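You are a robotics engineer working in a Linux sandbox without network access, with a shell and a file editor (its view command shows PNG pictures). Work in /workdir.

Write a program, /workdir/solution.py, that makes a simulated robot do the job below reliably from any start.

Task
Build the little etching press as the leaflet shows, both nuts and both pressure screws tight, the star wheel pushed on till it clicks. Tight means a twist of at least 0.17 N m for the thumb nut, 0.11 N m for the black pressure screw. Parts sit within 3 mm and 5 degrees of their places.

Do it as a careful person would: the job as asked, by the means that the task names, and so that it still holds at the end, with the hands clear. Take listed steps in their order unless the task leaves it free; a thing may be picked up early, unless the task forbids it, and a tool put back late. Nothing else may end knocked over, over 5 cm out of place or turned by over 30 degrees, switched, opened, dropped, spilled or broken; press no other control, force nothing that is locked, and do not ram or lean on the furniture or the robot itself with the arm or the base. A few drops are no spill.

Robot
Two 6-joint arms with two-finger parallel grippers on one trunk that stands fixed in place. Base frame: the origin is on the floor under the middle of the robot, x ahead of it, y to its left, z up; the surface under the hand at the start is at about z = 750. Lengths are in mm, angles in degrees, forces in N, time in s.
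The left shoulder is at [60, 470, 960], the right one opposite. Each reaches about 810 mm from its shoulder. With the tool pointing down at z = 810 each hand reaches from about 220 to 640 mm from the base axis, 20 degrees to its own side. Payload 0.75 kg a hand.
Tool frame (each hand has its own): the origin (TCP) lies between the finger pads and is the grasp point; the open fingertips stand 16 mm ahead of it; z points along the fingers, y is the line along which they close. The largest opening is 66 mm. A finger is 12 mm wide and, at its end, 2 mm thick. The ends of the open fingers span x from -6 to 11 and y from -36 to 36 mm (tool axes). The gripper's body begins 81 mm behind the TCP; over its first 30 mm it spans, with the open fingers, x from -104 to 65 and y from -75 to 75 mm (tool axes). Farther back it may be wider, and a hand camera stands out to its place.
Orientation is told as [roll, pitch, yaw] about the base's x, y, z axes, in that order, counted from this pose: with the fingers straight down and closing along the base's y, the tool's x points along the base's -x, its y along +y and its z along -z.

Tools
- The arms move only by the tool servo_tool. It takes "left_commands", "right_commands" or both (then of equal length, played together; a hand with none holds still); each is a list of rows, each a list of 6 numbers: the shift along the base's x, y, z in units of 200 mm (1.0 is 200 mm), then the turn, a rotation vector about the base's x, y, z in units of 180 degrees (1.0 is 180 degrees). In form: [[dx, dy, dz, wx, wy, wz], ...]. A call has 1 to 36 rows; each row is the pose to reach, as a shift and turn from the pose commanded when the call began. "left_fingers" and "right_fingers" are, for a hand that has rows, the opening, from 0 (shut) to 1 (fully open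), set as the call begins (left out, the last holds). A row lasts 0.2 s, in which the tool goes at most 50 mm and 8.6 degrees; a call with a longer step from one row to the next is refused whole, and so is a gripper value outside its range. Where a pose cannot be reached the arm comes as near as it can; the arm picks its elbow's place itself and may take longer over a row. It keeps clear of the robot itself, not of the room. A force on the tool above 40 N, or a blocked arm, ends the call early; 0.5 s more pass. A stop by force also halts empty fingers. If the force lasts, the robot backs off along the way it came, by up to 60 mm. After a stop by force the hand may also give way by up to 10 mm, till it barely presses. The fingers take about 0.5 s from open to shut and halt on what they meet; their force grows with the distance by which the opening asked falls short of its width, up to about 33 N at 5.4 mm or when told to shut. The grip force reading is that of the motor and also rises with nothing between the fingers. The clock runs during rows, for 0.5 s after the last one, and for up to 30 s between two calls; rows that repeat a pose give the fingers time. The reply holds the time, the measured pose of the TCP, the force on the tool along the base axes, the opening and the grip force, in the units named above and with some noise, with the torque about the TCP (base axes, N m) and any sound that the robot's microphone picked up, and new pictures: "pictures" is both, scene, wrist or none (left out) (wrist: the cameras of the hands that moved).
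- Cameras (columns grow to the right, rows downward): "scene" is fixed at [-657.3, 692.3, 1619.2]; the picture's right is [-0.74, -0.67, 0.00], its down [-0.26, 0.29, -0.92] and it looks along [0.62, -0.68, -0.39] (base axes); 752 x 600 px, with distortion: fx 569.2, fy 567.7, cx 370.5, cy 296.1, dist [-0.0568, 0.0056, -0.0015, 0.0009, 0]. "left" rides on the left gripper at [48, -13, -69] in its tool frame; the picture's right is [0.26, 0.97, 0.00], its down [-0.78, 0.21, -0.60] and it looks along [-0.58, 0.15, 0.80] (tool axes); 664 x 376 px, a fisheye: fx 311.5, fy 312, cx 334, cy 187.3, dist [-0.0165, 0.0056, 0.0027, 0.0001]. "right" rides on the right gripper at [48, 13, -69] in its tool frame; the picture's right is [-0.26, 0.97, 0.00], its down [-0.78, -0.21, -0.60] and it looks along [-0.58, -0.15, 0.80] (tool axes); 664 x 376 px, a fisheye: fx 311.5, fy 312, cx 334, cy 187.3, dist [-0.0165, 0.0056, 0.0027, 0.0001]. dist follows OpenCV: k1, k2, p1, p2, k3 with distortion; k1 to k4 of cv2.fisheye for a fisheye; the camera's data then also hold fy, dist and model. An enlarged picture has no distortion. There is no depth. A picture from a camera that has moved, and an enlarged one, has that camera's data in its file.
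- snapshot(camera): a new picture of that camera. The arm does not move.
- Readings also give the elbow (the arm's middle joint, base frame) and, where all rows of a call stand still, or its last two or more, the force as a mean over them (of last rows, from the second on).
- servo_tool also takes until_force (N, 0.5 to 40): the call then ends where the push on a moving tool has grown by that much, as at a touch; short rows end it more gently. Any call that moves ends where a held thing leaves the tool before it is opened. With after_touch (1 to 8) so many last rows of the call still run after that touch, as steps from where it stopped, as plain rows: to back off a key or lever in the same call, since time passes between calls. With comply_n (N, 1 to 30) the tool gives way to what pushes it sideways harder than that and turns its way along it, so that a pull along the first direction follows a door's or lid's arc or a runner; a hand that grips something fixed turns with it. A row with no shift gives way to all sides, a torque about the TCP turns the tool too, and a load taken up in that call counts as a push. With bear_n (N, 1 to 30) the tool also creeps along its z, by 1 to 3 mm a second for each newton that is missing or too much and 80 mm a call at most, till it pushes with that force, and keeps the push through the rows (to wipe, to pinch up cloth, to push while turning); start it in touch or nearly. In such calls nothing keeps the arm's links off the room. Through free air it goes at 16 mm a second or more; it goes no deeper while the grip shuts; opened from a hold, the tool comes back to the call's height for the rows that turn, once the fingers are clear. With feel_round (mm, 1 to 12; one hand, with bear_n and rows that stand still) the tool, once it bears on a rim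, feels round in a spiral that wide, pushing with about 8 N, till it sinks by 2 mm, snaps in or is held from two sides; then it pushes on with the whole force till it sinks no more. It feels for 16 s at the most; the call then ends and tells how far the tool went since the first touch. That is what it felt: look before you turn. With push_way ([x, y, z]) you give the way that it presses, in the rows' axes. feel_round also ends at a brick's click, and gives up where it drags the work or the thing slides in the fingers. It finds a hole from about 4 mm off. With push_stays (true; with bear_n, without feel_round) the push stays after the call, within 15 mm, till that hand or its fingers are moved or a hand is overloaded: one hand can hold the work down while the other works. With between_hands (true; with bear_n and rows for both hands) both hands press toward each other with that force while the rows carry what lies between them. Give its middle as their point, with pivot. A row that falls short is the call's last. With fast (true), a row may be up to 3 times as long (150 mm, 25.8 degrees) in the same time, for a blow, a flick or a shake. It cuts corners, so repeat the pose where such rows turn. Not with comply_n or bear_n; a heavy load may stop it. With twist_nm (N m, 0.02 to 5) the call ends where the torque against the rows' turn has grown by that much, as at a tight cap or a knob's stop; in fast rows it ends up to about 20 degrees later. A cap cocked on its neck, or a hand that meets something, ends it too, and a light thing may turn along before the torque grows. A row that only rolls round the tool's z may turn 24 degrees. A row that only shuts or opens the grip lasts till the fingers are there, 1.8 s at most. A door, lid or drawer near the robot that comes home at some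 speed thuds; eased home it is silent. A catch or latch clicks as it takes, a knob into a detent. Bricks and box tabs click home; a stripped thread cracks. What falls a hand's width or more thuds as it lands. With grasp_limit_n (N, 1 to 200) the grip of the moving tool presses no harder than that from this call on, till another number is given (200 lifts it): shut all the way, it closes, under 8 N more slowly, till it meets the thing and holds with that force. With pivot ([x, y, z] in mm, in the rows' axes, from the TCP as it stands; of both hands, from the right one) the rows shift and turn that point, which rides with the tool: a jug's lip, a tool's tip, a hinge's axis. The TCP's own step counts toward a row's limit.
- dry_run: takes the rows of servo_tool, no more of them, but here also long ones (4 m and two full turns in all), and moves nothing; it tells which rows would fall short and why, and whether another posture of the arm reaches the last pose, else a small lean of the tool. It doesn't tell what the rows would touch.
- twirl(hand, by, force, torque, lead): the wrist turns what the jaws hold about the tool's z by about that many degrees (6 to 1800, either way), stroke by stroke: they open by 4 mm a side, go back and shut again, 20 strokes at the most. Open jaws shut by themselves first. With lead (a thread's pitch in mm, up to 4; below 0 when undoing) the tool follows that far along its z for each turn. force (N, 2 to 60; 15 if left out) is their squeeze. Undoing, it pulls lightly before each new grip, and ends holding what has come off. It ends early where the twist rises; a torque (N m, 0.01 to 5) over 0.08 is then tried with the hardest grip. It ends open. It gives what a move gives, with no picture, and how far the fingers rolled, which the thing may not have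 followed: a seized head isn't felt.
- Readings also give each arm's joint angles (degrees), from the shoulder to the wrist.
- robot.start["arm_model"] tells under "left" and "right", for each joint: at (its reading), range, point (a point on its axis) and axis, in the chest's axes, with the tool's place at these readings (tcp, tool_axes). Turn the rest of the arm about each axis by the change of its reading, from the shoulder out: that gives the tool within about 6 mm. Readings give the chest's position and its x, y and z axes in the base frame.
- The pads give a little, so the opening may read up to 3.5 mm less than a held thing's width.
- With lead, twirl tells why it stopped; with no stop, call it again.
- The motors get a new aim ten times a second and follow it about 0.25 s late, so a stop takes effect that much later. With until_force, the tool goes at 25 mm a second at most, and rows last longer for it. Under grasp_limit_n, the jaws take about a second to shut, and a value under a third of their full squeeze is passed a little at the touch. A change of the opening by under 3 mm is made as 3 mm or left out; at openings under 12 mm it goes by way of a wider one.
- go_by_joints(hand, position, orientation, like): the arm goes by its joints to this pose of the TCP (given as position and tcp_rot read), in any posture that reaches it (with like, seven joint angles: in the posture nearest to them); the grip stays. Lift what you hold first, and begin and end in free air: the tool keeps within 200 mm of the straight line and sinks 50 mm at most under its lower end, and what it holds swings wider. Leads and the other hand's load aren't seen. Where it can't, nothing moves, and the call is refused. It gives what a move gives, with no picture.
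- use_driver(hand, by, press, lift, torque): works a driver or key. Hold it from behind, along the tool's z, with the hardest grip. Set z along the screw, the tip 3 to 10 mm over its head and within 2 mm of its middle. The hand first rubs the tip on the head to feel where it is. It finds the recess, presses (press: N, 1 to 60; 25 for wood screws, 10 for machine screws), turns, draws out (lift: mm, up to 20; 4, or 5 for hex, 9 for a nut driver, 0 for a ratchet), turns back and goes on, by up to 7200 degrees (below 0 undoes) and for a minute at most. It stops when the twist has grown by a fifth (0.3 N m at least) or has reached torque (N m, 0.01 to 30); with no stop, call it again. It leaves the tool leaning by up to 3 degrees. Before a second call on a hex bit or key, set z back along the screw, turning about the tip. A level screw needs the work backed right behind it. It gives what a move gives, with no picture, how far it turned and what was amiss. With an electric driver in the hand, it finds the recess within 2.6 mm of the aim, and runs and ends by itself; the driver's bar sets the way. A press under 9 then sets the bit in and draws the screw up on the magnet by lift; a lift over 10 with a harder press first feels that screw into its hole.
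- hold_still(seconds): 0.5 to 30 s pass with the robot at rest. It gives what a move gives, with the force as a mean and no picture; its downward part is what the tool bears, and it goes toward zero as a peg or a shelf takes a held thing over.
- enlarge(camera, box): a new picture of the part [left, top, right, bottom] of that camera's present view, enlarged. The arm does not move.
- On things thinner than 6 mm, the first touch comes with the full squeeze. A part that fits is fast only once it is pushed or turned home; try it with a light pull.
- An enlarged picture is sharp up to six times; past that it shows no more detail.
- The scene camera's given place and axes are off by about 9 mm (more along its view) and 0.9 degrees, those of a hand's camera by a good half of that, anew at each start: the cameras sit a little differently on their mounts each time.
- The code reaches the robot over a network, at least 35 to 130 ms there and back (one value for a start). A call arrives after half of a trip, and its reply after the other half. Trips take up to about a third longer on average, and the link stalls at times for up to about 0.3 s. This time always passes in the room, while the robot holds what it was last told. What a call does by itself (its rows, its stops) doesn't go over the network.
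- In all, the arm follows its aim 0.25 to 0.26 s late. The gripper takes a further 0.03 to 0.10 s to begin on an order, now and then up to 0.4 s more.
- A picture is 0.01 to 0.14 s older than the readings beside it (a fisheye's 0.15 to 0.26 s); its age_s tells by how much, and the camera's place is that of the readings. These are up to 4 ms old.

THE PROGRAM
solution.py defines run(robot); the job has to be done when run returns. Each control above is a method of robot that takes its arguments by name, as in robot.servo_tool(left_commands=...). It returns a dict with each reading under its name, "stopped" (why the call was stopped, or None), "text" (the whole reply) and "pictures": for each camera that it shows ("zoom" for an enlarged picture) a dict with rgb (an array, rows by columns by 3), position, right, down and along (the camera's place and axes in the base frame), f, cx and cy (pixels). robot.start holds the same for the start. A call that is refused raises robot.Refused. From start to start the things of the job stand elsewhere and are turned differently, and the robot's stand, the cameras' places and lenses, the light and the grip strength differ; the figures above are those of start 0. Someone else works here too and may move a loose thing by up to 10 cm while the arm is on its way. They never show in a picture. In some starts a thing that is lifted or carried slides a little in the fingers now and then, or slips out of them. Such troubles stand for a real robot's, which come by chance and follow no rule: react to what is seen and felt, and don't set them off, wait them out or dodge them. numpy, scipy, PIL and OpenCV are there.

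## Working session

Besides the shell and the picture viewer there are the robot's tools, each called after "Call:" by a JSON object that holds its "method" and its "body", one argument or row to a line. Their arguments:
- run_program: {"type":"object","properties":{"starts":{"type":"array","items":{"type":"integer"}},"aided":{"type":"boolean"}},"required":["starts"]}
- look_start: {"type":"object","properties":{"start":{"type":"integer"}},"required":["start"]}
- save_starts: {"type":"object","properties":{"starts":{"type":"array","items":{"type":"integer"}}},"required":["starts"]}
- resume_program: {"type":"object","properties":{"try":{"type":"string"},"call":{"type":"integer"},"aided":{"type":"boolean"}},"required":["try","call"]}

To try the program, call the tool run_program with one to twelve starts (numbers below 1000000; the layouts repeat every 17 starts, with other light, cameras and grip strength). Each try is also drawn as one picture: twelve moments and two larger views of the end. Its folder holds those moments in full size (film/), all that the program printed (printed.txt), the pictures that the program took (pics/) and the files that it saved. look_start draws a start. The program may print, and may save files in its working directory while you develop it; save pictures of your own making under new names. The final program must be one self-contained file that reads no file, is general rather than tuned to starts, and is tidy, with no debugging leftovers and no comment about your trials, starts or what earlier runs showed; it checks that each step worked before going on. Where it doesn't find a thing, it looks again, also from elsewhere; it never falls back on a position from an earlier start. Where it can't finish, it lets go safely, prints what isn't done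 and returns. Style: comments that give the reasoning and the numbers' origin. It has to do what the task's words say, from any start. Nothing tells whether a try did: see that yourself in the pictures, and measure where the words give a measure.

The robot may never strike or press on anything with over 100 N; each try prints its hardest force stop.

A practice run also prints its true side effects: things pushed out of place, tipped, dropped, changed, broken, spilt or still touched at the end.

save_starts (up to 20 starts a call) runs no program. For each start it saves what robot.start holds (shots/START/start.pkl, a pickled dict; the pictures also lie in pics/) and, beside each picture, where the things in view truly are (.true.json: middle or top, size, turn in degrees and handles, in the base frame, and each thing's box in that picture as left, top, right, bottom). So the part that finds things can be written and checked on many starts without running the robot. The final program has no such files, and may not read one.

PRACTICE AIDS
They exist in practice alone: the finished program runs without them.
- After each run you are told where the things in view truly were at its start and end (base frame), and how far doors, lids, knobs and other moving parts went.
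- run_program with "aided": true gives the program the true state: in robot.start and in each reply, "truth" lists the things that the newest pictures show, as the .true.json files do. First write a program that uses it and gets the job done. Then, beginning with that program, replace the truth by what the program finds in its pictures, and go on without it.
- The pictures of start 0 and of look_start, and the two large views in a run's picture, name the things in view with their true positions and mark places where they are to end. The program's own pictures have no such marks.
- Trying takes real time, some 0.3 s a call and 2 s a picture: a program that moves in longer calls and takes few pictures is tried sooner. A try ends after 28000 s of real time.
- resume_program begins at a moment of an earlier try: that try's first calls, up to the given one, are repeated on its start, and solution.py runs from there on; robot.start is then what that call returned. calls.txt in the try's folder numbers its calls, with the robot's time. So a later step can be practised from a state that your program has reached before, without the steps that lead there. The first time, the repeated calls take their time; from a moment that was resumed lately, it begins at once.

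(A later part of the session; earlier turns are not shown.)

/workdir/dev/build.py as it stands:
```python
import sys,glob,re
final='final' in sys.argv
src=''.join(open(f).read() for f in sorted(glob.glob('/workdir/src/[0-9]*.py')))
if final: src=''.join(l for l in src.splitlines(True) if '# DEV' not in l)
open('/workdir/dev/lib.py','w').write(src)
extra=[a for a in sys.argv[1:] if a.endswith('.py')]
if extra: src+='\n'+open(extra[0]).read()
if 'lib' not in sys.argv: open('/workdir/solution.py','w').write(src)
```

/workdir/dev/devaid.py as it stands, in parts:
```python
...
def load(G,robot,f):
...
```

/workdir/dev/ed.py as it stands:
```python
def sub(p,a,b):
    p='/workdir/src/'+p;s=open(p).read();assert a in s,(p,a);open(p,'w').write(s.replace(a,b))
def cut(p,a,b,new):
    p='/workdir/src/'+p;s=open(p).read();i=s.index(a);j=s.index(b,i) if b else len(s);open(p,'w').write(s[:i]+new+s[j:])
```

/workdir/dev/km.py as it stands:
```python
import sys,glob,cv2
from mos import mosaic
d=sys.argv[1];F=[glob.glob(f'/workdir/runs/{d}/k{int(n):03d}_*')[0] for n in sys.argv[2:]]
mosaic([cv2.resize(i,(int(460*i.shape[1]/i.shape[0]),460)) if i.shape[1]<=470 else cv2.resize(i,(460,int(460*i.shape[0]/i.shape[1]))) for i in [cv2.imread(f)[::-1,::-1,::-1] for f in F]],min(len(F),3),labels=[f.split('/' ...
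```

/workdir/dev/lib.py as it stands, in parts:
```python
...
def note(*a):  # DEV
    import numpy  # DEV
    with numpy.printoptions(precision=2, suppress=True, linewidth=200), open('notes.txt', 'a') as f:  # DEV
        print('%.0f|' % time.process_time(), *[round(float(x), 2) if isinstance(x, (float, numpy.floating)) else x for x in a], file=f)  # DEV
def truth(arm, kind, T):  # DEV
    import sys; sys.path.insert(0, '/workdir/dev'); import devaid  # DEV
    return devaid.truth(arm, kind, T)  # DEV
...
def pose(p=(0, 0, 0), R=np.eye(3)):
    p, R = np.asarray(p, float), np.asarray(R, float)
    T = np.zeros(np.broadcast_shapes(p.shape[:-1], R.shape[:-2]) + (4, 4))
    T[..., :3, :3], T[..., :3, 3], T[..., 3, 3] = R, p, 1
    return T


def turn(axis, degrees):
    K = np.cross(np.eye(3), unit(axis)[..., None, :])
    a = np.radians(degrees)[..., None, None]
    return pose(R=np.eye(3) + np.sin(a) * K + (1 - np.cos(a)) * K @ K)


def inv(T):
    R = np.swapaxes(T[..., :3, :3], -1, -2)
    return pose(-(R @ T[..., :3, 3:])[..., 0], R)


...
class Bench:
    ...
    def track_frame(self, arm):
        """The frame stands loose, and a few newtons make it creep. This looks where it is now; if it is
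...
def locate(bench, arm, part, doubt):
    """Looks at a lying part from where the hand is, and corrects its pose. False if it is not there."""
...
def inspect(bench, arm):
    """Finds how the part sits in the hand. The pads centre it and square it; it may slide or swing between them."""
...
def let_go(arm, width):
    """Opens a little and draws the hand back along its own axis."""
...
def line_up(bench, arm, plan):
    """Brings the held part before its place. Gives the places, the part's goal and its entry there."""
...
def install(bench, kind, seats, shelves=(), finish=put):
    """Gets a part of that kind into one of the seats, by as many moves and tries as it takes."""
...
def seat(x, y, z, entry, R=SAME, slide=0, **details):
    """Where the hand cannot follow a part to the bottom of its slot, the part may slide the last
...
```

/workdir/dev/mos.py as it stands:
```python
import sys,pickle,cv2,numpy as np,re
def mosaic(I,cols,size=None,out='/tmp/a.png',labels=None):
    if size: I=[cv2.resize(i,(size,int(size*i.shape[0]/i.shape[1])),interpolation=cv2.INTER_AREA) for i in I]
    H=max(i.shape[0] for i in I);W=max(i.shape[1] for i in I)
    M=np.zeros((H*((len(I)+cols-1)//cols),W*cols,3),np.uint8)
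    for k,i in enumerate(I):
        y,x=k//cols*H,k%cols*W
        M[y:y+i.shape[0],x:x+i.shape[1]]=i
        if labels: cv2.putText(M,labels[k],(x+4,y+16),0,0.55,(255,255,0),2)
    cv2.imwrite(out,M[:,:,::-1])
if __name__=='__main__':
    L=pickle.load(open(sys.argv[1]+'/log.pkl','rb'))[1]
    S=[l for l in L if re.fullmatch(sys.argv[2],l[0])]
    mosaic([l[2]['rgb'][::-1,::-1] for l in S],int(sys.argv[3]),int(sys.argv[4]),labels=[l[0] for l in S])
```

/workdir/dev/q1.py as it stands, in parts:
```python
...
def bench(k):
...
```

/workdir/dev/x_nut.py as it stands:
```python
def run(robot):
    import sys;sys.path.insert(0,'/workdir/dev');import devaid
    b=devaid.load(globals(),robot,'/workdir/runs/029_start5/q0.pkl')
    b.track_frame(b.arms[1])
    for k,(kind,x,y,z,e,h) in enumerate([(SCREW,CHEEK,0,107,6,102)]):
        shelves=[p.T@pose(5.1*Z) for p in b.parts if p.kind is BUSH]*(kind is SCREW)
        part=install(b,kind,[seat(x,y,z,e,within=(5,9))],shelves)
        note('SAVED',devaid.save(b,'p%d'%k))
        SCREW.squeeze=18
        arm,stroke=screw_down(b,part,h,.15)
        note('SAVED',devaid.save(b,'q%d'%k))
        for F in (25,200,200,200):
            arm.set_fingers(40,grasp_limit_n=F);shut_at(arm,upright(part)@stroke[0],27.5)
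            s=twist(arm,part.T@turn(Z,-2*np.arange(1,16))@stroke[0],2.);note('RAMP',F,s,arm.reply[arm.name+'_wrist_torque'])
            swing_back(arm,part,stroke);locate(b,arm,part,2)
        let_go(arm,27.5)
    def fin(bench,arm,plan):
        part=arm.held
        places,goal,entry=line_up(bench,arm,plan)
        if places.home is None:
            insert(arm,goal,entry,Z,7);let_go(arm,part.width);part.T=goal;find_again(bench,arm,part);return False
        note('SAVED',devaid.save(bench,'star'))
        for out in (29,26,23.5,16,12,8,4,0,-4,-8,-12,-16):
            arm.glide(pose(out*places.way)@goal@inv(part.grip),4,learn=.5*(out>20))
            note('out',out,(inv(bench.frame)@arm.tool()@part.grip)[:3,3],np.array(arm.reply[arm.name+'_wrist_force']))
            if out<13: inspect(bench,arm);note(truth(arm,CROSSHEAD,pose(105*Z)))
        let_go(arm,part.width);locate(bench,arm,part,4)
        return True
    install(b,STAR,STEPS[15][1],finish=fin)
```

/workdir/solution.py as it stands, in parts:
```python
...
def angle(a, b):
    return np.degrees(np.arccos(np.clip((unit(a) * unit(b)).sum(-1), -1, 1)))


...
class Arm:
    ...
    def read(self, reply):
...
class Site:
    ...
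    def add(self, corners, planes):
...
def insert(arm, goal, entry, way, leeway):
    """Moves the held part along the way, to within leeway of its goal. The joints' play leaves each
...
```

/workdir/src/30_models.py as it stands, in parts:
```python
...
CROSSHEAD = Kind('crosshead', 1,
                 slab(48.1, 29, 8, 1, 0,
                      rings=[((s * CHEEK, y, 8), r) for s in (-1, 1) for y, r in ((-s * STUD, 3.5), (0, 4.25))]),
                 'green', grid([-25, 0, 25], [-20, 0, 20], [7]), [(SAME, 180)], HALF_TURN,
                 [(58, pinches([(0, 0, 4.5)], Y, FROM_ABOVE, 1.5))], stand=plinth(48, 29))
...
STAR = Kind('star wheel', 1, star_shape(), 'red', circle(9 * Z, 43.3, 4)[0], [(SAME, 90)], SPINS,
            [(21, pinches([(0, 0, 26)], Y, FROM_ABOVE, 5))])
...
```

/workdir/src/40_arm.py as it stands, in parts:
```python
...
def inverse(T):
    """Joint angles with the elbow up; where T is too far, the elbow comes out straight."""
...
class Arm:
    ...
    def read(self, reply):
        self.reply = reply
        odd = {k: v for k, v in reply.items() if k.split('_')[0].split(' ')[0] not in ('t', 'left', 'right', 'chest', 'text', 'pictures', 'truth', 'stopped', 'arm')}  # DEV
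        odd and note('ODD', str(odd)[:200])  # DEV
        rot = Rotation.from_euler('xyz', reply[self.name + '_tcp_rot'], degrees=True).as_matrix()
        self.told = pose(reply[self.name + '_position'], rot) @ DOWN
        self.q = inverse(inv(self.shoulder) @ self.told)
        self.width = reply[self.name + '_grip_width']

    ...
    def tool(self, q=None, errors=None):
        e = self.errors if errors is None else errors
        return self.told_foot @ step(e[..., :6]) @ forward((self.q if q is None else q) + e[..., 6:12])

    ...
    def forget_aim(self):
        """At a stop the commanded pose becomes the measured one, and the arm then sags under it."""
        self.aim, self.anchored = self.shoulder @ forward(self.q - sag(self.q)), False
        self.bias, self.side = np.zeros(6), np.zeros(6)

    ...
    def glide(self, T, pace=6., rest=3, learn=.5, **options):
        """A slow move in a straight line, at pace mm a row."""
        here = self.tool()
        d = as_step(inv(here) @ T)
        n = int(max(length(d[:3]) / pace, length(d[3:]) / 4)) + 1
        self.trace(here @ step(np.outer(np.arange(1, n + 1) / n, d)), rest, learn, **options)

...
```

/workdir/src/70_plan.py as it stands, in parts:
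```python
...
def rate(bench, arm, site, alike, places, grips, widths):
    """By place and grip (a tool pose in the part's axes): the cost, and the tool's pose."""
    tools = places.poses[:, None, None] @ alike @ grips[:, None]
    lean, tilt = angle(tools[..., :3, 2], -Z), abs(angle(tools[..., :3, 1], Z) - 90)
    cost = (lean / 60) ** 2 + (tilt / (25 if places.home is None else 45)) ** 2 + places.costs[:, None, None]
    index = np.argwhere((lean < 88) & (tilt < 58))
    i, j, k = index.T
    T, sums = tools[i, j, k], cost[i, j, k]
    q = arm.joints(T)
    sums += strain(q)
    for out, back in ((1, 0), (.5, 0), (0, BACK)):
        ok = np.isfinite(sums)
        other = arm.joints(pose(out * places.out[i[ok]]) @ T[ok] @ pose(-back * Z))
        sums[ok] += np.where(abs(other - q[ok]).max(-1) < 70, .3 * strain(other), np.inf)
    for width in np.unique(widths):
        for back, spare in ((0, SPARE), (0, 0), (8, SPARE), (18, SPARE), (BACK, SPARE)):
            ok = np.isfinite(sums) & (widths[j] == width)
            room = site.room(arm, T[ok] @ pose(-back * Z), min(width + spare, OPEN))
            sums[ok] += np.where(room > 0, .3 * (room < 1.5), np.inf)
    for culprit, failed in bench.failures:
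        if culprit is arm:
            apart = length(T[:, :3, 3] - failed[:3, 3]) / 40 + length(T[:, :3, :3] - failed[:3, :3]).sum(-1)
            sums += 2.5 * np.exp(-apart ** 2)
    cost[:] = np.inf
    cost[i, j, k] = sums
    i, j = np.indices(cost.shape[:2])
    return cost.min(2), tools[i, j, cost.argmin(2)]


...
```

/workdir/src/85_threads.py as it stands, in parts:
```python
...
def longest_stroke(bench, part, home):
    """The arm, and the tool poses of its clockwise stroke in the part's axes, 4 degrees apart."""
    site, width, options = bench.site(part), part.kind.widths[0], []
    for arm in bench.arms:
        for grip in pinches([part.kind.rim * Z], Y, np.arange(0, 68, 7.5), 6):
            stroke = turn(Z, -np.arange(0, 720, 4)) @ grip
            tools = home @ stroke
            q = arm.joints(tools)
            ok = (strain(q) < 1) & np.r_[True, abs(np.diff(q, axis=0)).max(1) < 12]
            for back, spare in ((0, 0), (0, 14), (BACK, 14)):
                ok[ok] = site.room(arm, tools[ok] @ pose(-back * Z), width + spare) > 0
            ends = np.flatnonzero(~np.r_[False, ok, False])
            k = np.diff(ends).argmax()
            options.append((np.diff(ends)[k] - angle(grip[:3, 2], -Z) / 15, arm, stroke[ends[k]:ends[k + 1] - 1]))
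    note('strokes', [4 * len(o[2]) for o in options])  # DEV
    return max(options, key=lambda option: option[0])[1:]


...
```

View /tmp/a.png

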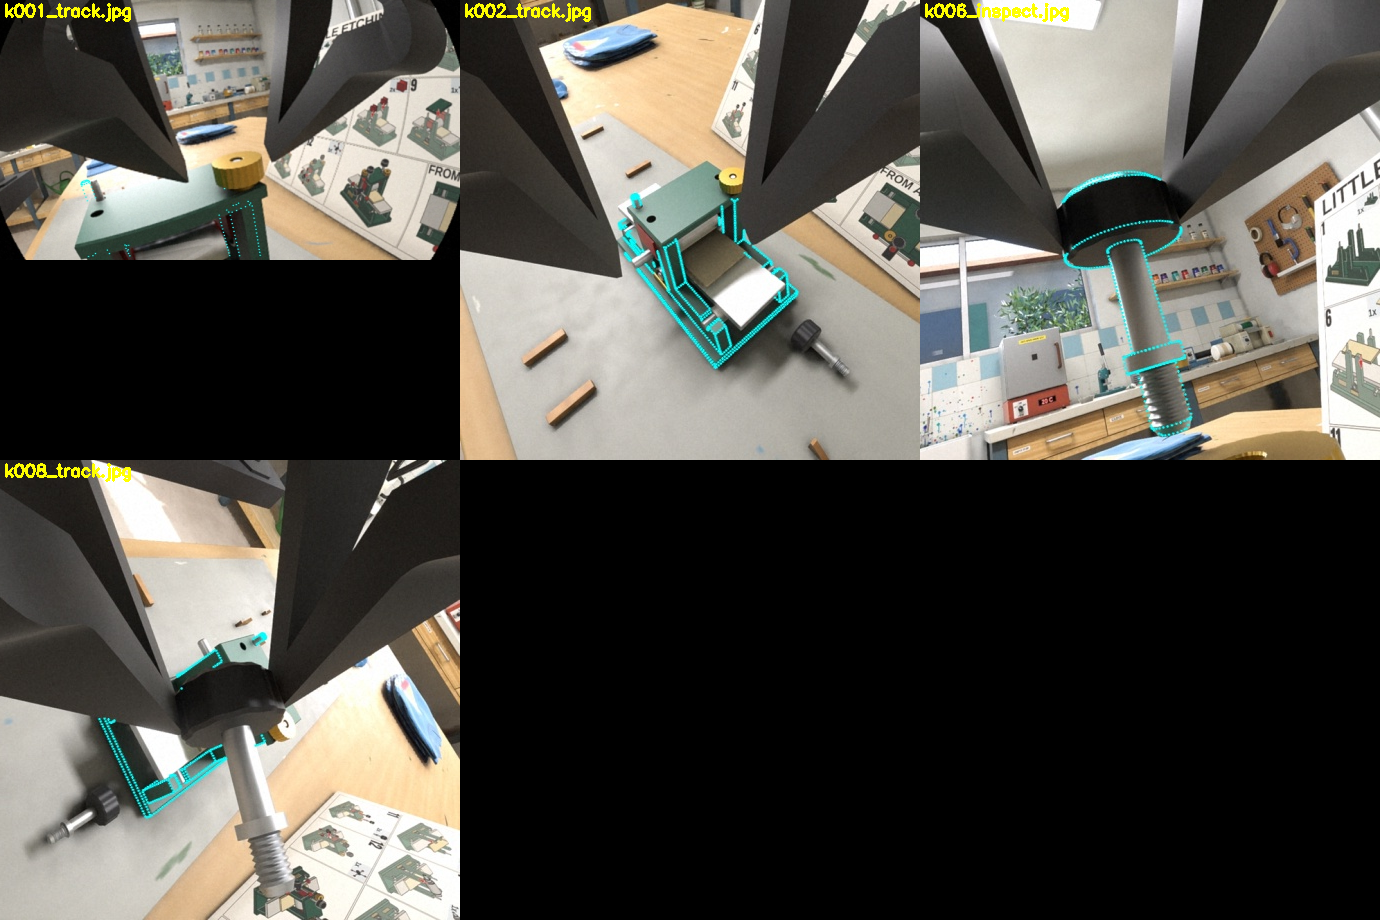

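```bash
cd /workdir/dev; python - <<'EOF'
import sys; sys.path.insert(0,'/workdir/dev')
from ed import *
sub('70_plan.py','''    index = np.argwhere(''','''    cost += np.maximum(0, -tools[..., 2, 0]) ** 2       # a camera under the hand sees little of the place
    index = np.argwhere(''')
sub('85_threads.py','''options.append((np.diff(ends)[k] - angle(grip[:3, 2], -Z) / 15, arm''','''merit = np.diff(ends)[k] * (1 + .3 * min(grip[2, 0], 0)) - angle(grip[:3, 2], -Z) / 15
            options.append((merit, arm''')
EOF
cat > lint.py <<'EOF'
import ast,builtins,sys,symtable
src=open('/workdir/solution.py').read();top=symtable.symtable(src,'s','exec')
g={s.get_name() for s in top.get_symbols() if s.is_assigned() or s.is_imported() or s.is_namespace()}|set(dir(builtins))
used=set()
def walk(t):
    for s in t.get_symbols():
        if s.is_referenced() and (s.is_global() or t is top):
            used.add(s.get_name())
            if s.get_name() not in g: print('UNDEFINED',s.get_name(),'in',t.get_name())
        if t.get_type()=='function' and s.is_local() and not s.is_referenced() and not s.is_parameter() and s.get_name()!='_' and not any(s.get_name() in [x.get_name() for x in c.get_symbols()] for c in t.get_children()): print('unused local',s.get_name(),'in',t.get_name())
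    for c in t.get_children(): walk(c)
walk(top)
if len(sys.argv)>1: print('unused',sorted(g-set(dir(builtins))-used))
EOF
python build.py x_nut.py && python lint.py
```

```text
unused local c in __init__
unused local strength in edge_maps
unused local twice in edge_maps
unused local side in finger_pieces
unused local z in finger_pieces
unused local flange in block_shape
unused local half in block_shape
unused local c in slab
unused local z in slab
unused local ticks in paced
unused local downs in find_way
unused local area in seeds
unused local shape in blockers
unused local sight in blockers
unused local frame in match
unused local kind in table
unused local T in inspect
unused local site in centre_bed
unused local ends in centre_bed
```

Call:
{"method": "resume_program", "body": {
  "try": "029_start5",
  "call": 1110,
  "aided": true
}}

```text
start 5: the program ran to its end; ended at 2533 s after 473 calls; force stops 1, the hardest at 40 N; side effects: none; picture: runs/031_start5/film.png
truly, at the start (base frame, mm): short bearing block middle [343.0, 143.0, 766.0], turned -9.0 degrees; tall bearing block middle [365.0, -444.0, 759.0], turned 39.0 degrees; guide roller middle [480.0, 290.0, 775.0], turned -90.0 degrees; short bearing block middle [371.0, 341.0, 766.0], turned -78.0 degrees; tall bearing block middle [469.0, -155.0, 773.0], turned 23.0 degrees; guide roller middle [480.0, 355.0, 775.0], turned -90.0 degrees; lower roller middle [485.0, 200.0, 782.0], turned -90.0 degrees; long-shafted roller middle [484.0, -200.0, 782.0], turned -90.0 degrees; little press bed middle [610.0, 280.0, 773.0], turned -90.0 degrees; felt pad middle [385.0, 0.0, 772.0], turned -90.0 degrees; crosshead middle [500.0, -295.0, 773.0], turned -90.0 degrees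; thumb nut middle [458.0, -397.0, 767.0], turned 167.0 degrees; thumb nut middle [441.0, -110.0, 767.0], turned 156.0 degrees; black pressure screw middle [625.0, -423.0, 774.0], turned -124.0 degrees; black pressure screw middle [575.0, -150.0, 774.0], turned -91.0 degrees; little star wheel middle [632.0, -332.0, 778.0], turned -178.0 degrees
truly, at the end (base frame, mm): tall bearing block middle [600.0, -2.0, 852.0], turned 88.0 degrees; guide roller middle [557.0, -73.0, 799.0], turned -92.0 degrees; short bearing block middle [522.0, 1.0, 782.0], turned -92.0 degrees; tall bearing block middle [522.0, 1.0, 852.0], turned 88.0 degrees; guide roller middle [562.0, 71.0, 799.0], turned -92.0 degrees; lower roller middle [561.0, -1.0, 792.0], turned 88.0 degrees; long-shafted roller middle [552.0, 0.0, 835.0], turned -92.0 degrees; little press bed middle [559.0, 2.0, 811.0], turned -90.0 degrees; felt pad middle [562.0, 1.0, 818.0], turned -90.0 degrees; crosshead middle [561.0, -2.0, 873.0], turned -92.0 degrees; thumb nut middle [599.0, -24.0, 884.0], turned 178.0 degrees; black pressure screw middle [600.0, -3.0, 891.0], turned -144.0 degrees; black pressure screw middle [580.0, -149.0, 775.0], turned -2.0 degrees; little star wheel middle [435.0, 27.0, 779.0], turned -87.0 degrees; little press work board middle [502.0, 2.0, 763.0], turned -90.0 degrees; little press frame middle [561.0, -1.0, 825.0], turned -92.0 degrees
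```

```bash
cd /workdir; f=runs/031_start5/notes.txt; c() { sed "s/  */ /g; s/^[0-9]*| //; s/np.float64//g" | cut -c1-${1:-150}; }; grep "TROUBLE\|SAVED\|ODD\|seated\|STROKE\|felt round" $f | c; sed -n '1,/SAVED/p' $f | grep "  in \|locate" | tail -6 | c;  awk '/STR [0-9]|RAMP/{s=$0} /locate/&&s{sub(/.*\] at/,"at"); print s, $0; s=""}' $f | sed "s/TRUE \[[^]]*\]//" | c | awk 'NR<3||NR%8==0{print} {a[NR]=$0} END{for(i=NR-9;i<=NR;i++)print a[i]}'; awk '/RAMP/{f=1} f' $f | grep -v "pic \|near\|  at\|RAMP\|shut\|screw" | c 170 | tail -32
```

```text
felt round 2.14
seated 3.99 6.16
SAVED 1147
STROKE right 52 lean 45.0
SAVED 1482
SAVED 1532
TROUBLE the right arm cannot reach that far
ODD {'stops so far': '1, the hardest at 40 N'}
TROUBLE the right arm was stopped: stopped in row 7 (right hand): the force on the tool passed its limit at 40 N (the readings are from after the stop
ODD {'stops so far': '1, the hardest at 40 N'}
ODD {'stops so far': '1, the hardest at 40 N'}
ODD {'stops so far': '1, the hardest at 40 N'}
SAVED 1560
ODD {'stops so far': '1, the hardest at 40 N'}
ODD {'stops so far': '1, the hardest at 40 N'}
ODD {'stops so far': '1, the hardest at 40 N'}
ODD {'stops so far': '1, the hardest at 40 N'}
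ODD {'stops so far': '1, the hardest at 40 N'}
ODD {'stops so far': '1, the hardest at 40 N'}
ODD {'stops so far': '1, the hardest at 40 N'}
ODD {'stops so far': '1, the hardest at 40 N'}
ODD {'stops so far': '1, the hardest at 40 N'}
ODD {'stops so far': '1, the hardest at 40 N'}
ODD {'stops so far': '1, the hardest at 40 N'}
ODD {'stops so far': '1, the hardest at 40 N'}
ODD {'stops so far': '1, the hardest at 40 N'}
ODD {'stops so far': '1, the hardest at 40 N'}
in 9.5 [-0.11 -0.42 0.82] [-0.06 0.05 -0.28] [ 0.3 -1.5 1.7]
in 0.3 [0.7 1.28 5.64] [ 0.11 -0.46 0.47] [-1.8 -1.2 5.7]
in -0.7 [0.41 0.5 6.61] [ 0.21 -0.48 -0.13] [-3.8 -4.3 5.1]
in -2.7 [0.52 1.72 8.7 ] [ 0.2 -0.95 0.16] [-0.7 0.9 4.9]
in -0.7 [ 1.27 -0.95 2.83] [ 0.01 -0.56 -0.32] [-5.3 -1.9 5. ]
locate pressure screw [0.35, 0.47] 0.27 374 moved [ 0.66 -0.5 3.67 -1.89 -5.86 -0. ] at [ 41.56 -4.74 135.03] TRUE [ 44 -4 133] yaw -145.0 tilt 0
STR 0 0 False went 48 off [ 1.1 -1.11 1.37] Tz 0.08 26.7 at [ 43.9 -4. 133.5] yaw 167.0 tilt 0
STR 1 0 False went 48 off [ 1.56 -1.13 -0.48] Tz 0.1 26.2 at [ 44.09 -3.73 133.49] yaw 119.0 tilt 0
STR 7 0 False went 48 off [-0.03 -1.46 -1.01] Tz 0.11 26.5 at [ 44.1 -3.88 132.42] yaw -173.0 tilt 0
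STR 15 0 False went 48 off [ 0.57 -1.36 -2.16] Tz 0.11 26.6 at [ 44.19 -3.67 131.18] yaw 160.0 tilt 0
STR 23 0 False went 48 off [ 2.18 -1.15 0.7 ] Tz 0.06 26.6 at [ 43.98 -3.61 129.55] yaw 133.0 tilt 0
STR 31 0 False went 48 off [-0.26 -1.38 -3.83] Tz 0.09 26.7 at [ 44.27 -3.66 128.29] yaw 102.0 tilt 0
STR 39 0 False went 48 off [ 1.17 -0.74 0.02] Tz 0.1 26.5 at [ 44.47 -3.46 127.08] yaw 71.0 tilt 0
STR 47 3 True went 17 off [ 1.51 1.16 -0.62] Tz 0.1 26.3 at [ 44.6 -3.56 126.45] yaw -144.0 tilt 0
STR 42 0 False went 48 off [-0.03 -1.2 -2.42] Tz 0.08 26.9 at [ 44.46 -3.51 126.55] yaw -75.0 tilt 0
STR 43 0 False went 48 off [-0.05 -1.16 -1.44] Tz 0.14 26.3 at [ 44.14 -3.77 126.53] yaw -122.0 tilt 0
STR 44 0 True went 18 off [ 0.53 -0.41 -3.37] Tz -0.3 26.6 at [ 44.23 -3.53 126.3 ] yaw -141.0 tilt 0
STR 45 1 True went 15 off [1.1 0.78 0.1 ] Tz -0.22 26.3 at [ 44.4 -3.45 126.18] yaw -144.0 tilt 0
STR 46 2 False went 24 off [ 2.57 0.97 -0.22] Tz 0.4 26.6 at [ 44.54 -3.68 126.15] yaw -144.0 tilt 0
STR 47 3 True went 17 off [ 1.51 1.16 -0.62] Tz 0.1 26.3 at [ 44.6 -3.56 126.45] yaw -144.0 tilt 0
RAMP 25 False [0.07, -0.07, 0.36] at [ 44.59 -3.64 126.39] yaw -144.0 tilt 0
RAMP 200 False [0.0, -0.11, 0.49] at [ 44.58 -3.44 126.17] yaw -144.0 tilt 0
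RAMP 200 False [-0.15, 0.15, 0.55] at [ 44.56 -3.41 126.34] yaw -144.0 tilt 0
RAMP 200 False [0.15, 0.0, 0.61] at [ 44.49 -3.4 126.26] yaw -144.0 tilt 0
TRUE [ 6 -2 108] yaw -92.0 tilt 0
ODD {'stops so far': '1, the hardest at 40 N'}
out 8 [-65.78 5.23 68.46] [-10.1 -6.2 -0.1]
inspect star wheel 92 0.52 319 slid [ 0.07 0.05 -0.07 0.86 -0.41 0.56] w 19.6 at [-78.01 9.8 68.58] TRUE [-78 9 69] yaw -90.0 tilt 91
TRUE [ 6 -2 108] yaw -92.0 tilt 0
ODD {'stops so far': '1, the hardest at 40 N'}
out 4 [-65.3 7.39 66.96] [-10.6 -5.8 1.8]
inspect star wheel 92 0.51 299 slid [-0.36 0.1 0.25 0.41 2.22 -0.37] w 19.6 at [-77.5 11.64 67.42] TRUE [-77 11 67] yaw -91.0 tilt 92
TRUE [ 6 -2 108] yaw -92.0 tilt 0
ODD {'stops so far': '1, the hardest at 40 N'}
out 0 [-65.5 11.13 67.23] [-12.1 -8.3 1.5]
inspect star wheel 2 0.56 298 slid [ 0.32 0.42 -0.19 2.62 -2.2 1.57] w 19.6 at [-77.45 15.04 67.26] TRUE [-77 14 68] yaw -90.0 tilt 90
TRUE [ 6 -2 108] yaw -92.0 tilt 0
ODD {'stops so far': '1, the hardest at 40 N'}
out -4 [-65.33 11.87 65.11] [-16.4 -12.1 2.5]
inspect star wheel 2 0.57 286 slid [-0.16 0.31 0.22 1.41 0.97 0.42] w 19.6 at [-77.05 15.98 65.75] TRUE [-77 15 66] yaw -91.0 tilt 91
TRUE [ 6 -2 108] yaw -92.0 tilt 0
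ODD {'stops so far': '1, the hardest at 40 N'}
out -8 [-58.89 13.22 68.29] [-13. -8.9 -0.1]
inspect star wheel 2 0.58 270 slid [ 0.01 0.3 0.02 1.23 -0.06 0.16] w 19.6 at [-70.82 17.08 68.39] TRUE [-71 16 69] yaw -90.0 tilt 91
TRUE [ 6 -2 108] yaw -92.0 tilt 0
ODD {'stops so far': '1, the hardest at 40 N'}
out -12 [-58.88 14.63 67.33] [-15.3 -9.5 1.9]
inspect star wheel 2 0.65 260 slid [-0.18 0.38 0.18 2.25 0.9 0.75] w 19.6 at [-70.66 18.29 67.97] TRUE [-71 18 68] yaw -91.0 tilt 91
TRUE [ 6 -2 108] yaw -92.0 tilt 0
ODD {'stops so far': '1, the hardest at 40 N'}
out -16 [-58.49 16.44 64.8 ] [-18.7 -12.6 1.3]
inspect star wheel 2 0.78 253 slid [-0.06 0.49 -0.2 2.97 1.21 1.21] w 19.6 at [-70.08 19.81 65.7 ] TRUE [-70 19 66] yaw -91.0 tilt 89
TRUE [ 6 -2 108] yaw -92.0 tilt 0
ODD {'stops so far': '1, the hardest at 40 N'}
ODD {'stops so far': '1, the hardest at 40 N'}
locate star wheel [0.23, 0.26] 0.09 299 moved [ 2.07 3. -2.16 -2.88 1.11 -1.5 ] at [-67.9 22.43 61.93] TRUE [-120 27 14] yaw -87.0 tilt 179
```

```bash
cd /workdir
f=runs/031_start5/notes.txt; c() { sed "s/  */ /g; s/^[0-9]*| //; s/np.float64//g" | cut -c1-${1:-150}; }; awk '/RAMP/{f=1} f' $f | grep -v "near\|  at\|RAMP\|screw\|ODD\|^[0-9]*| TRUE" | sed -n '/plan star/,/out 8/p' | c 175 | awk '/^pic/{printf " %s", $0; next} {printf "\n%s",$0}'
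```

```text
plan star wheel [ 76.84 -333.2 11.6 ] take [ inf 0.01] finish [0.14 0.25] direct [ inf 1.49] best [ inf 1.49]
take right star wheel lean 29.75 t 2432.2
locate star wheel [0.39, 0.8] 0.63 453 moved [ 1.63 2.54 0.66 0.05 -0.13 -0.02] at [ 78.32 -330.6 12.25] TRUE [ 79 -331 13] yaw -178.0 tilt 0 pic 79
locate star wheel [0.79, 0.79] 0.68 416 moved [ 0.02 0.09 -0.17 -0.07 0.04 -0.02] at [ 78.34 -330.5 12.09] TRUE [ 79 -331 13] yaw -178.0 tilt 0 pic 80
shut 19.7 21.0 33.3 [ 0.14 0.92 2.43 -0.13 -0.06 -0.04]
inspect star wheel 2 0.86 293 slid [ 0.65 1.39 -0.69 -0.07 -0.19 -0.06] w 19.7 at [ 75.4 -329.76 34.6 ] TRUE [ 76 -330 36] yaw -177.0 tilt 0 pic 81
put [1.0] True [-43.6 -0.85 71. ] lean 60.13
inspect star wheel 2 0.77 296 slid [-0.16 0.04 0.06 0.5 -0.06 0.24] w 19.7 at [-98.1 4.54 70.18] TRUE [-98 4 70] yaw -92.0 tilt 90 pic 82
track [0.82, 0.82] 405 [ 4.52 -1.04 0.1 -0.02 0.01 -2.23] TRUE none pic 83
SAVED 1532
out 29 [-74.71 -1.28 70.66] [-3.5 -7.3 1.2]
out 26 [-74.33 -0.02 71.47] [-4.3 -6.2 1.6]
out 23.5 [-70.9 0.89 70.51] [-2.1 -2.4 0.1]
out 16 [-65.23 -0.07 70.26] [-5.2 -7.2 1.1]
out 12 [-63.9 -0.06 70.19] [-6.5 -8.2 1. ]
inspect star wheel 2 0.77 296 slid [ 0.05 -0.05 -0.02 -0.27 -0.06 0.02] w 19.7 at [-77.02 3.48 70.2 ] TRUE [-77 3 70] yaw -93.0 tilt 90 pic 84
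out 8 [-62.29 0.11 69.83] [ -9.3 -10.8 4.1]
```

```bash
cd /workdir; f=runs/031_start5/notes.txt; c() { sed "s/  */ /g; s/^[0-9]*| //; s/np.float64//g" | cut -c1-${1:-150}; }; awk '/SAVED 1532/{f=1} f' $f | grep -v "near\|  at\|RAMP\|screw\|ODD" | sed -n '10,48p' | c 150 | awk '/^pic|^TRUE/{printf " %s", $0; next} {printf "\n%s",$0}'; cd dev; python km.py 031_start5 83 84 87
```

```text
out 8 [-62.29 0.11 69.83] [ -9.3 -10.8 4.1]
inspect star wheel 2 0.77 296 slid [-0.05 0.02 0.05 -0.12 0.07 -0.02] w 19.7 at [-75.53 3.44 69.85] TRUE [-76 3 70] yaw -92.0 tilt 90 pic 85 TRUE [ 5 -2 108] yaw -92.0 tilt 0
out 4 [-61.99 0.39 68.95] [-15.4 -14.1 5. ]
inspect star wheel 2 0.76 298 slid [-0.18 -0.05 0.06 -0.2 0.84 0.6 ] w 19.7 at [-75.34 3.87 69.12] TRUE [-75 3 69] yaw -93.0 tilt 91 pic 86 TRUE [ 5 -2 108] yaw -92.0 tilt 0
out 0 [-61.62 0.61 67.02] [-19.9 -19.7 6.4]
inspect star wheel 2 0.75 309 slid [-0.72 -0.14 0.16 -0.04 3.57 1.57] w 19.7 at [-75.03 4.15 67.75] TRUE [-75 3 68] yaw -96.0 tilt 93 pic 87 TRUE [ 6 -2 108] yaw -92.0 tilt 0
out -4 [-60.41 0.23 61.85] [-14.2 -9.1 -1.8]
inspect star wheel 92 0.48 352 slid [-6.66 1.36 3.68 1.56 21.71 0.58] w 19.9 at [-74.66 2.5 60.68] TRUE [-74 3 64] yaw -99.0 tilt 107 pic 88 TRUE [ 6 -2 108] yaw -92.0 tilt 0
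out -8 [-61.58 -0.09 58.21] [-26.4 -26.6 2. ]
inspect star wheel 92 0.49 302 slid [-0.94 -0.58 -1.78 2.37 16.42 1.94] w 20.0 at [-74.18 4.65 63.78] TRUE [-74 4 64] yaw -97.0 tilt 104 pic 89 TRUE [ 6 -2 108] yaw -92.0 tilt 0
TROUBLE the right arm cannot reach that far
put [0.2] True [-43.45 0.83 71. ] lean 19.8
TROUBLE the right arm was stopped: stopped in row 7 (right hand): the force on the tool passed its limit at 40 N (the readings are from after the stop
put [2.3] True [-43.45 0.83 71. ] lean 29.5
inspect star wheel 92 0.5 342 slid [ 2.17 -0.81 -0.41 -0.68 -11.15 1.4 ] w 19.6 at [-94.09 2.64 66.8 ] TRUE [-94 2 67] yaw -90.0 tilt 83 pic 90
track [0.68, 0.68] 191 [ 5.08 -1.09 -0.05 -0.01 -0.02 -2.19] TRUE [ 5 -1 60] yaw -92.0 tilt 0 pic 91
put [1.9] True [-42.88 0.74 71. ] lean 37.58
inspect star wheel 92 0.51 331 slid [-0.04 0.06 0.08 0.81 0.39 0.35] w 19.6 at [-94.63 4.04 69.72] TRUE [-94 3 69] yaw -90.0 tilt 94 pic 92
track [0.68, 0.68] 287 [ 5.46 -0.09 -0.09 -0.01 -0.01 -2.28] TRUE [ 5 -1 60] yaw -92.0 tilt 0 pic 93
SAVED 1560
out 29 [-75.36 -1.59 70.34] [-4.9 -5.2 1.1]
out 26 [-73.52 -0.55 70.37] [-5.5 -5.5 0.6]
out 23.5 [-71.55 0.37 70.93] [-5.2 -6.5 0.8]
out 16 [-66.07 2.36 69.96] [-6.4 -6.2 0.7]
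out 12 [-65.78 3.79 68.95] [-9.1 -6.7 1.1]
```

View /tmp/a.png

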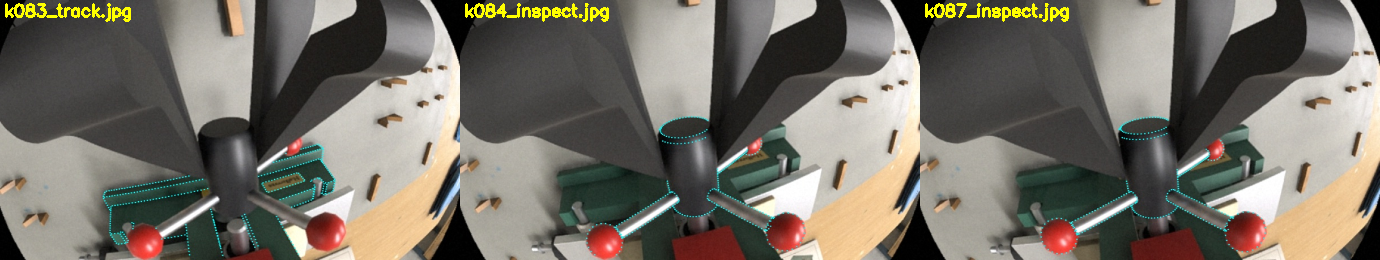

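```bash
cd /workdir; ls runs/031_start5/pics | tail -4; ls runs/004_start0/leaf_*; ls runs/031_start5/film | tail -3; python - <<'EOF'
import cv2,glob,numpy as np,json
fs=sorted(glob.glob('/workdir/runs/031_start5/pics/*.png'),key=lambda f:int(f.split('/')[-1].split('_')[0]))
print(len(fs),[f.split('/')[-1] for f in fs[-26:]])
EOF
```

```text
1655_right.json
1655_right.png
1658_right.json
1658_right.png
runs/004_start0/leaf_01.png
runs/004_start0/leaf_02.png
runs/004_start0/leaf_03.png
runs/004_start0/leaf_04.png
runs/004_start0/leaf_05.png
runs/004_start0/leaf_06.png
runs/004_start0/leaf_07.png
runs/004_start0/leaf_08.png
runs/004_start0/leaf_09.png
runs/004_start0/leaf_10.png
runs/004_start0/leaf_11.png
runs/004_start0/leaf_12.png
runs/004_start0/leaf_13.png
runs/004_start0/leaf_14.png
09_2459s.png
10_2459s.png
11_2533s.png
102 ['1580_zoom.png', '1587_zoom.png', '1593_zoom.png', '1595_right.png', '1602_right.png', '1606_right.png', '1607_right.png', '1613_right.png', '1615_right.png', '1617_right.png', '1619_right.png', '1621_right.png', '1623_right.png', '1630_right.png', '1631_right.png', '1634_right.png', '1635_right.png', '1641_right.png', '1643_right.png', '1645_right.png', '1647_right.png', '1649_right.png', '1651_right.png', '1653_right.png', '1655_right.png', '1658_right.png']
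```

```bash
cd /workdir; python - <<'EOF'
import cv2,numpy as np
def f(p,rot=False,crop=None,h=420):
    I=cv2.imread(p)
    if rot: I=I[::-1,::-1]
    if crop: I=I[crop[1]:crop[3],crop[0]:crop[2]]
    return cv2.resize(I,None,fx=h/I.shape[0],fy=h/I.shape[0],interpolation=cv2.INTER_CUBIC)
a=[f('runs/004_start0/leaf_12.png'),f('runs/031_start5/pics/1607_right.png',True,(230,200,430,376))]
cv2.imwrite('/tmp/a.png',np.hstack(a))
EOF
```

```text
(no output)
```

View /tmp/a.png

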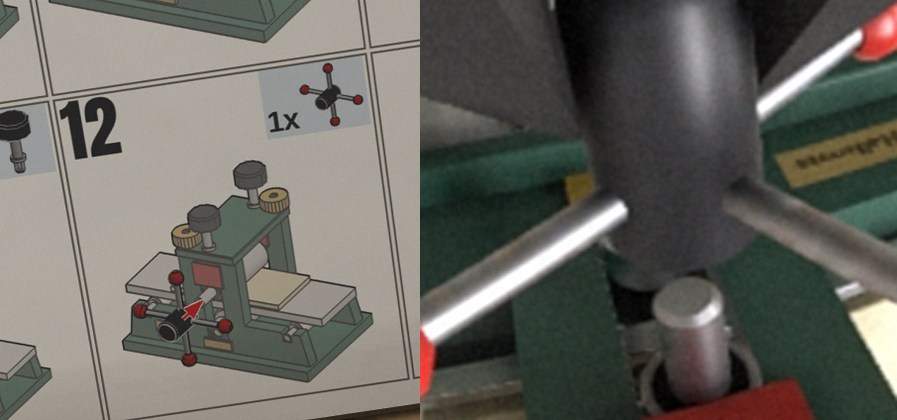

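```bash
cd /workdir/dev; python - <<'EOF'
import sys; sys.path.insert(0,'/workdir/dev')
from ed import *
sub('40_arm.py',"'stopped', 'arm')}","'stopped', 'arm', 'stops')}")
EOF
cat > x_star.py <<'EOF'
def run(robot):
    import sys;sys.path.insert(0,'/workdir/dev');import devaid
    b=devaid.load(globals(),robot,'/workdir/runs/029_start5/q0.pkl')
    b.track_frame(b.arms[1],True);log=[]
    def fin(bench,arm,plan):
        part=arm.held;n=arm.name
        places,goal,entry=line_up(bench,arm,plan)
        def st(tag):
            r=arm.reply;log.append((arm.q,inverse(inv(arm.shoulder)@arm.aim),r[n+'_wrist_force'],r[n+'_wrist_torque']));pickle.dump(log,open('log.pkl','wb'))
            odd=[l for l in r['text'].split('\n') if l.split(':')[0].split('_')[0] not in('t','left','right','chest position','chest axes') and 'joints allow' not in l]
            note(tag,(inv(bench.frame)@arm.tool()@part.grip)[:3,3],np.array(r[n+'_wrist_force']),odd)
        def go(out,dy=0,dz=0,learn=0): arm.glide(pose(out*places.way+dy*Y+dz*Z)@goal@inv(part.grip),4,learn=learn);st('out %g %g %g'%(out,dy,dz))
        for out in (29,26,23.5): go(out,learn=.5)
        go(16);go(12);go(9,-3);go(9,-6);go(6,-6);go(6,-9);go(3,-9);go(3,-12,2);go(12,-3);inspect(bench,arm)
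        way=(arm.told@inv(arm.tool()))[:3,:3]@-places.way
        for o in (dict(bear_n=12,feel_round=3),dict(bear_n=16,comply_n=2),dict(bear_n=22,comply_n=2),dict(bear_n=30,comply_n=2)):
            try:
                arm.read(arm.robot.servo_tool(**{n+'_commands':[[0]*6]*(3 if 'feel_round' in o else 20)},push_way=way.tolist(),**o))
            except robot.Refused as e: note('refused',e);continue
            st(str(o));arm.forget_aim();inspect(bench,arm);note(truth(arm,CROSSHEAD,pose(105*Z)))
            if 'click' in arm.reply['text']: break
        let_go(arm,part.width);locate(bench,arm,part,4)
        return True
    install(b,STAR,[seat(-48,0,70.3,20,turn(Y,-90),way=-X)],finish=fin)
EOF
sed -i 's/^        if t.get_type().*$//' lint.py; python build.py x_star.py && python lint.py
```

```text
(no output)
```

Call:
{"method": "resume_program", "body": {
  "try": "029_start5",
  "call": 1110,
  "aided": true
}}

```text
start 5: the program ran to its end; ended at 1883 s after 44 calls; force stops 1, the hardest at 40 N; side effects: none; picture: runs/032_start5/film.png
truly, at the start (base frame, mm): short bearing block middle [343.0, 143.0, 766.0], turned -9.0 degrees; tall bearing block middle [365.0, -444.0, 759.0], turned 39.0 degrees; guide roller middle [480.0, 290.0, 775.0], turned -90.0 degrees; short bearing block middle [371.0, 341.0, 766.0], turned -78.0 degrees; tall bearing block middle [469.0, -155.0, 773.0], turned 23.0 degrees; guide roller middle [480.0, 355.0, 775.0], turned -90.0 degrees; lower roller middle [485.0, 200.0, 782.0], turned -90.0 degrees; long-shafted roller middle [484.0, -200.0, 782.0], turned -90.0 degrees; little press bed middle [610.0, 280.0, 773.0], turned -90.0 degrees; felt pad middle [385.0, 0.0, 772.0], turned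 -90.0 degrees; crosshead middle [500.0, -295.0, 773.0], turned -90.0 degrees; thumb nut middle [458.0, -397.0, 767.0], turned 167.0 degrees; thumb nut middle [441.0, -110.0, 767.0], turned 156.0 degrees; black pressure screw middle [625.0, -423.0, 774.0], turned -124.0 degrees; black pressure screw middle [575.0, -150.0, 774.0], turned -91.0 degrees; little star wheel middle [632.0, -332.0, 778.0], turned -178.0 degrees
truly, at the end (base frame, mm): tall bearing block middle [599.0, -4.0, 852.0], turned 88.0 degrees; guide roller middle [556.0, -74.0, 799.0], turned -92.0 degrees; short bearing block middle [521.0, -1.0, 782.0], turned -92.0 degrees; tall bearing block middle [521.0, 0.0, 852.0], turned 88.0 degrees; guide roller middle [561.0, 70.0, 799.0], turned -92.0 degrees; lower roller middle [560.0, -2.0, 792.0], turned 88.0 degrees; long-shafted roller middle [551.0, -2.0, 835.0], turned -92.0 degrees; little press bed middle [558.0, 0.0, 811.0], turned -90.0 degrees; felt pad middle [560.0, -1.0, 818.0], turned -90.0 degrees; crosshead middle [561.0, -3.0, 873.0], turned -92.0 degrees; thumb nut middle [460.0, -396.0, 767.0], turned 167.0 degrees; thumb nut middle [598.0, -25.0, 884.0], turned 178.0 degrees; black pressure screw middle [629.0, -423.0, 775.0], turned -34.0 degrees; black pressure screw middle [579.0, -149.0, 775.0], turned -2.0 degrees; little star wheel middle [493.0, 1.0, 835.0], turned -92.0 degrees; little press work board middle [502.0, 1.0, 763.0], turned -90.0 degrees
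```

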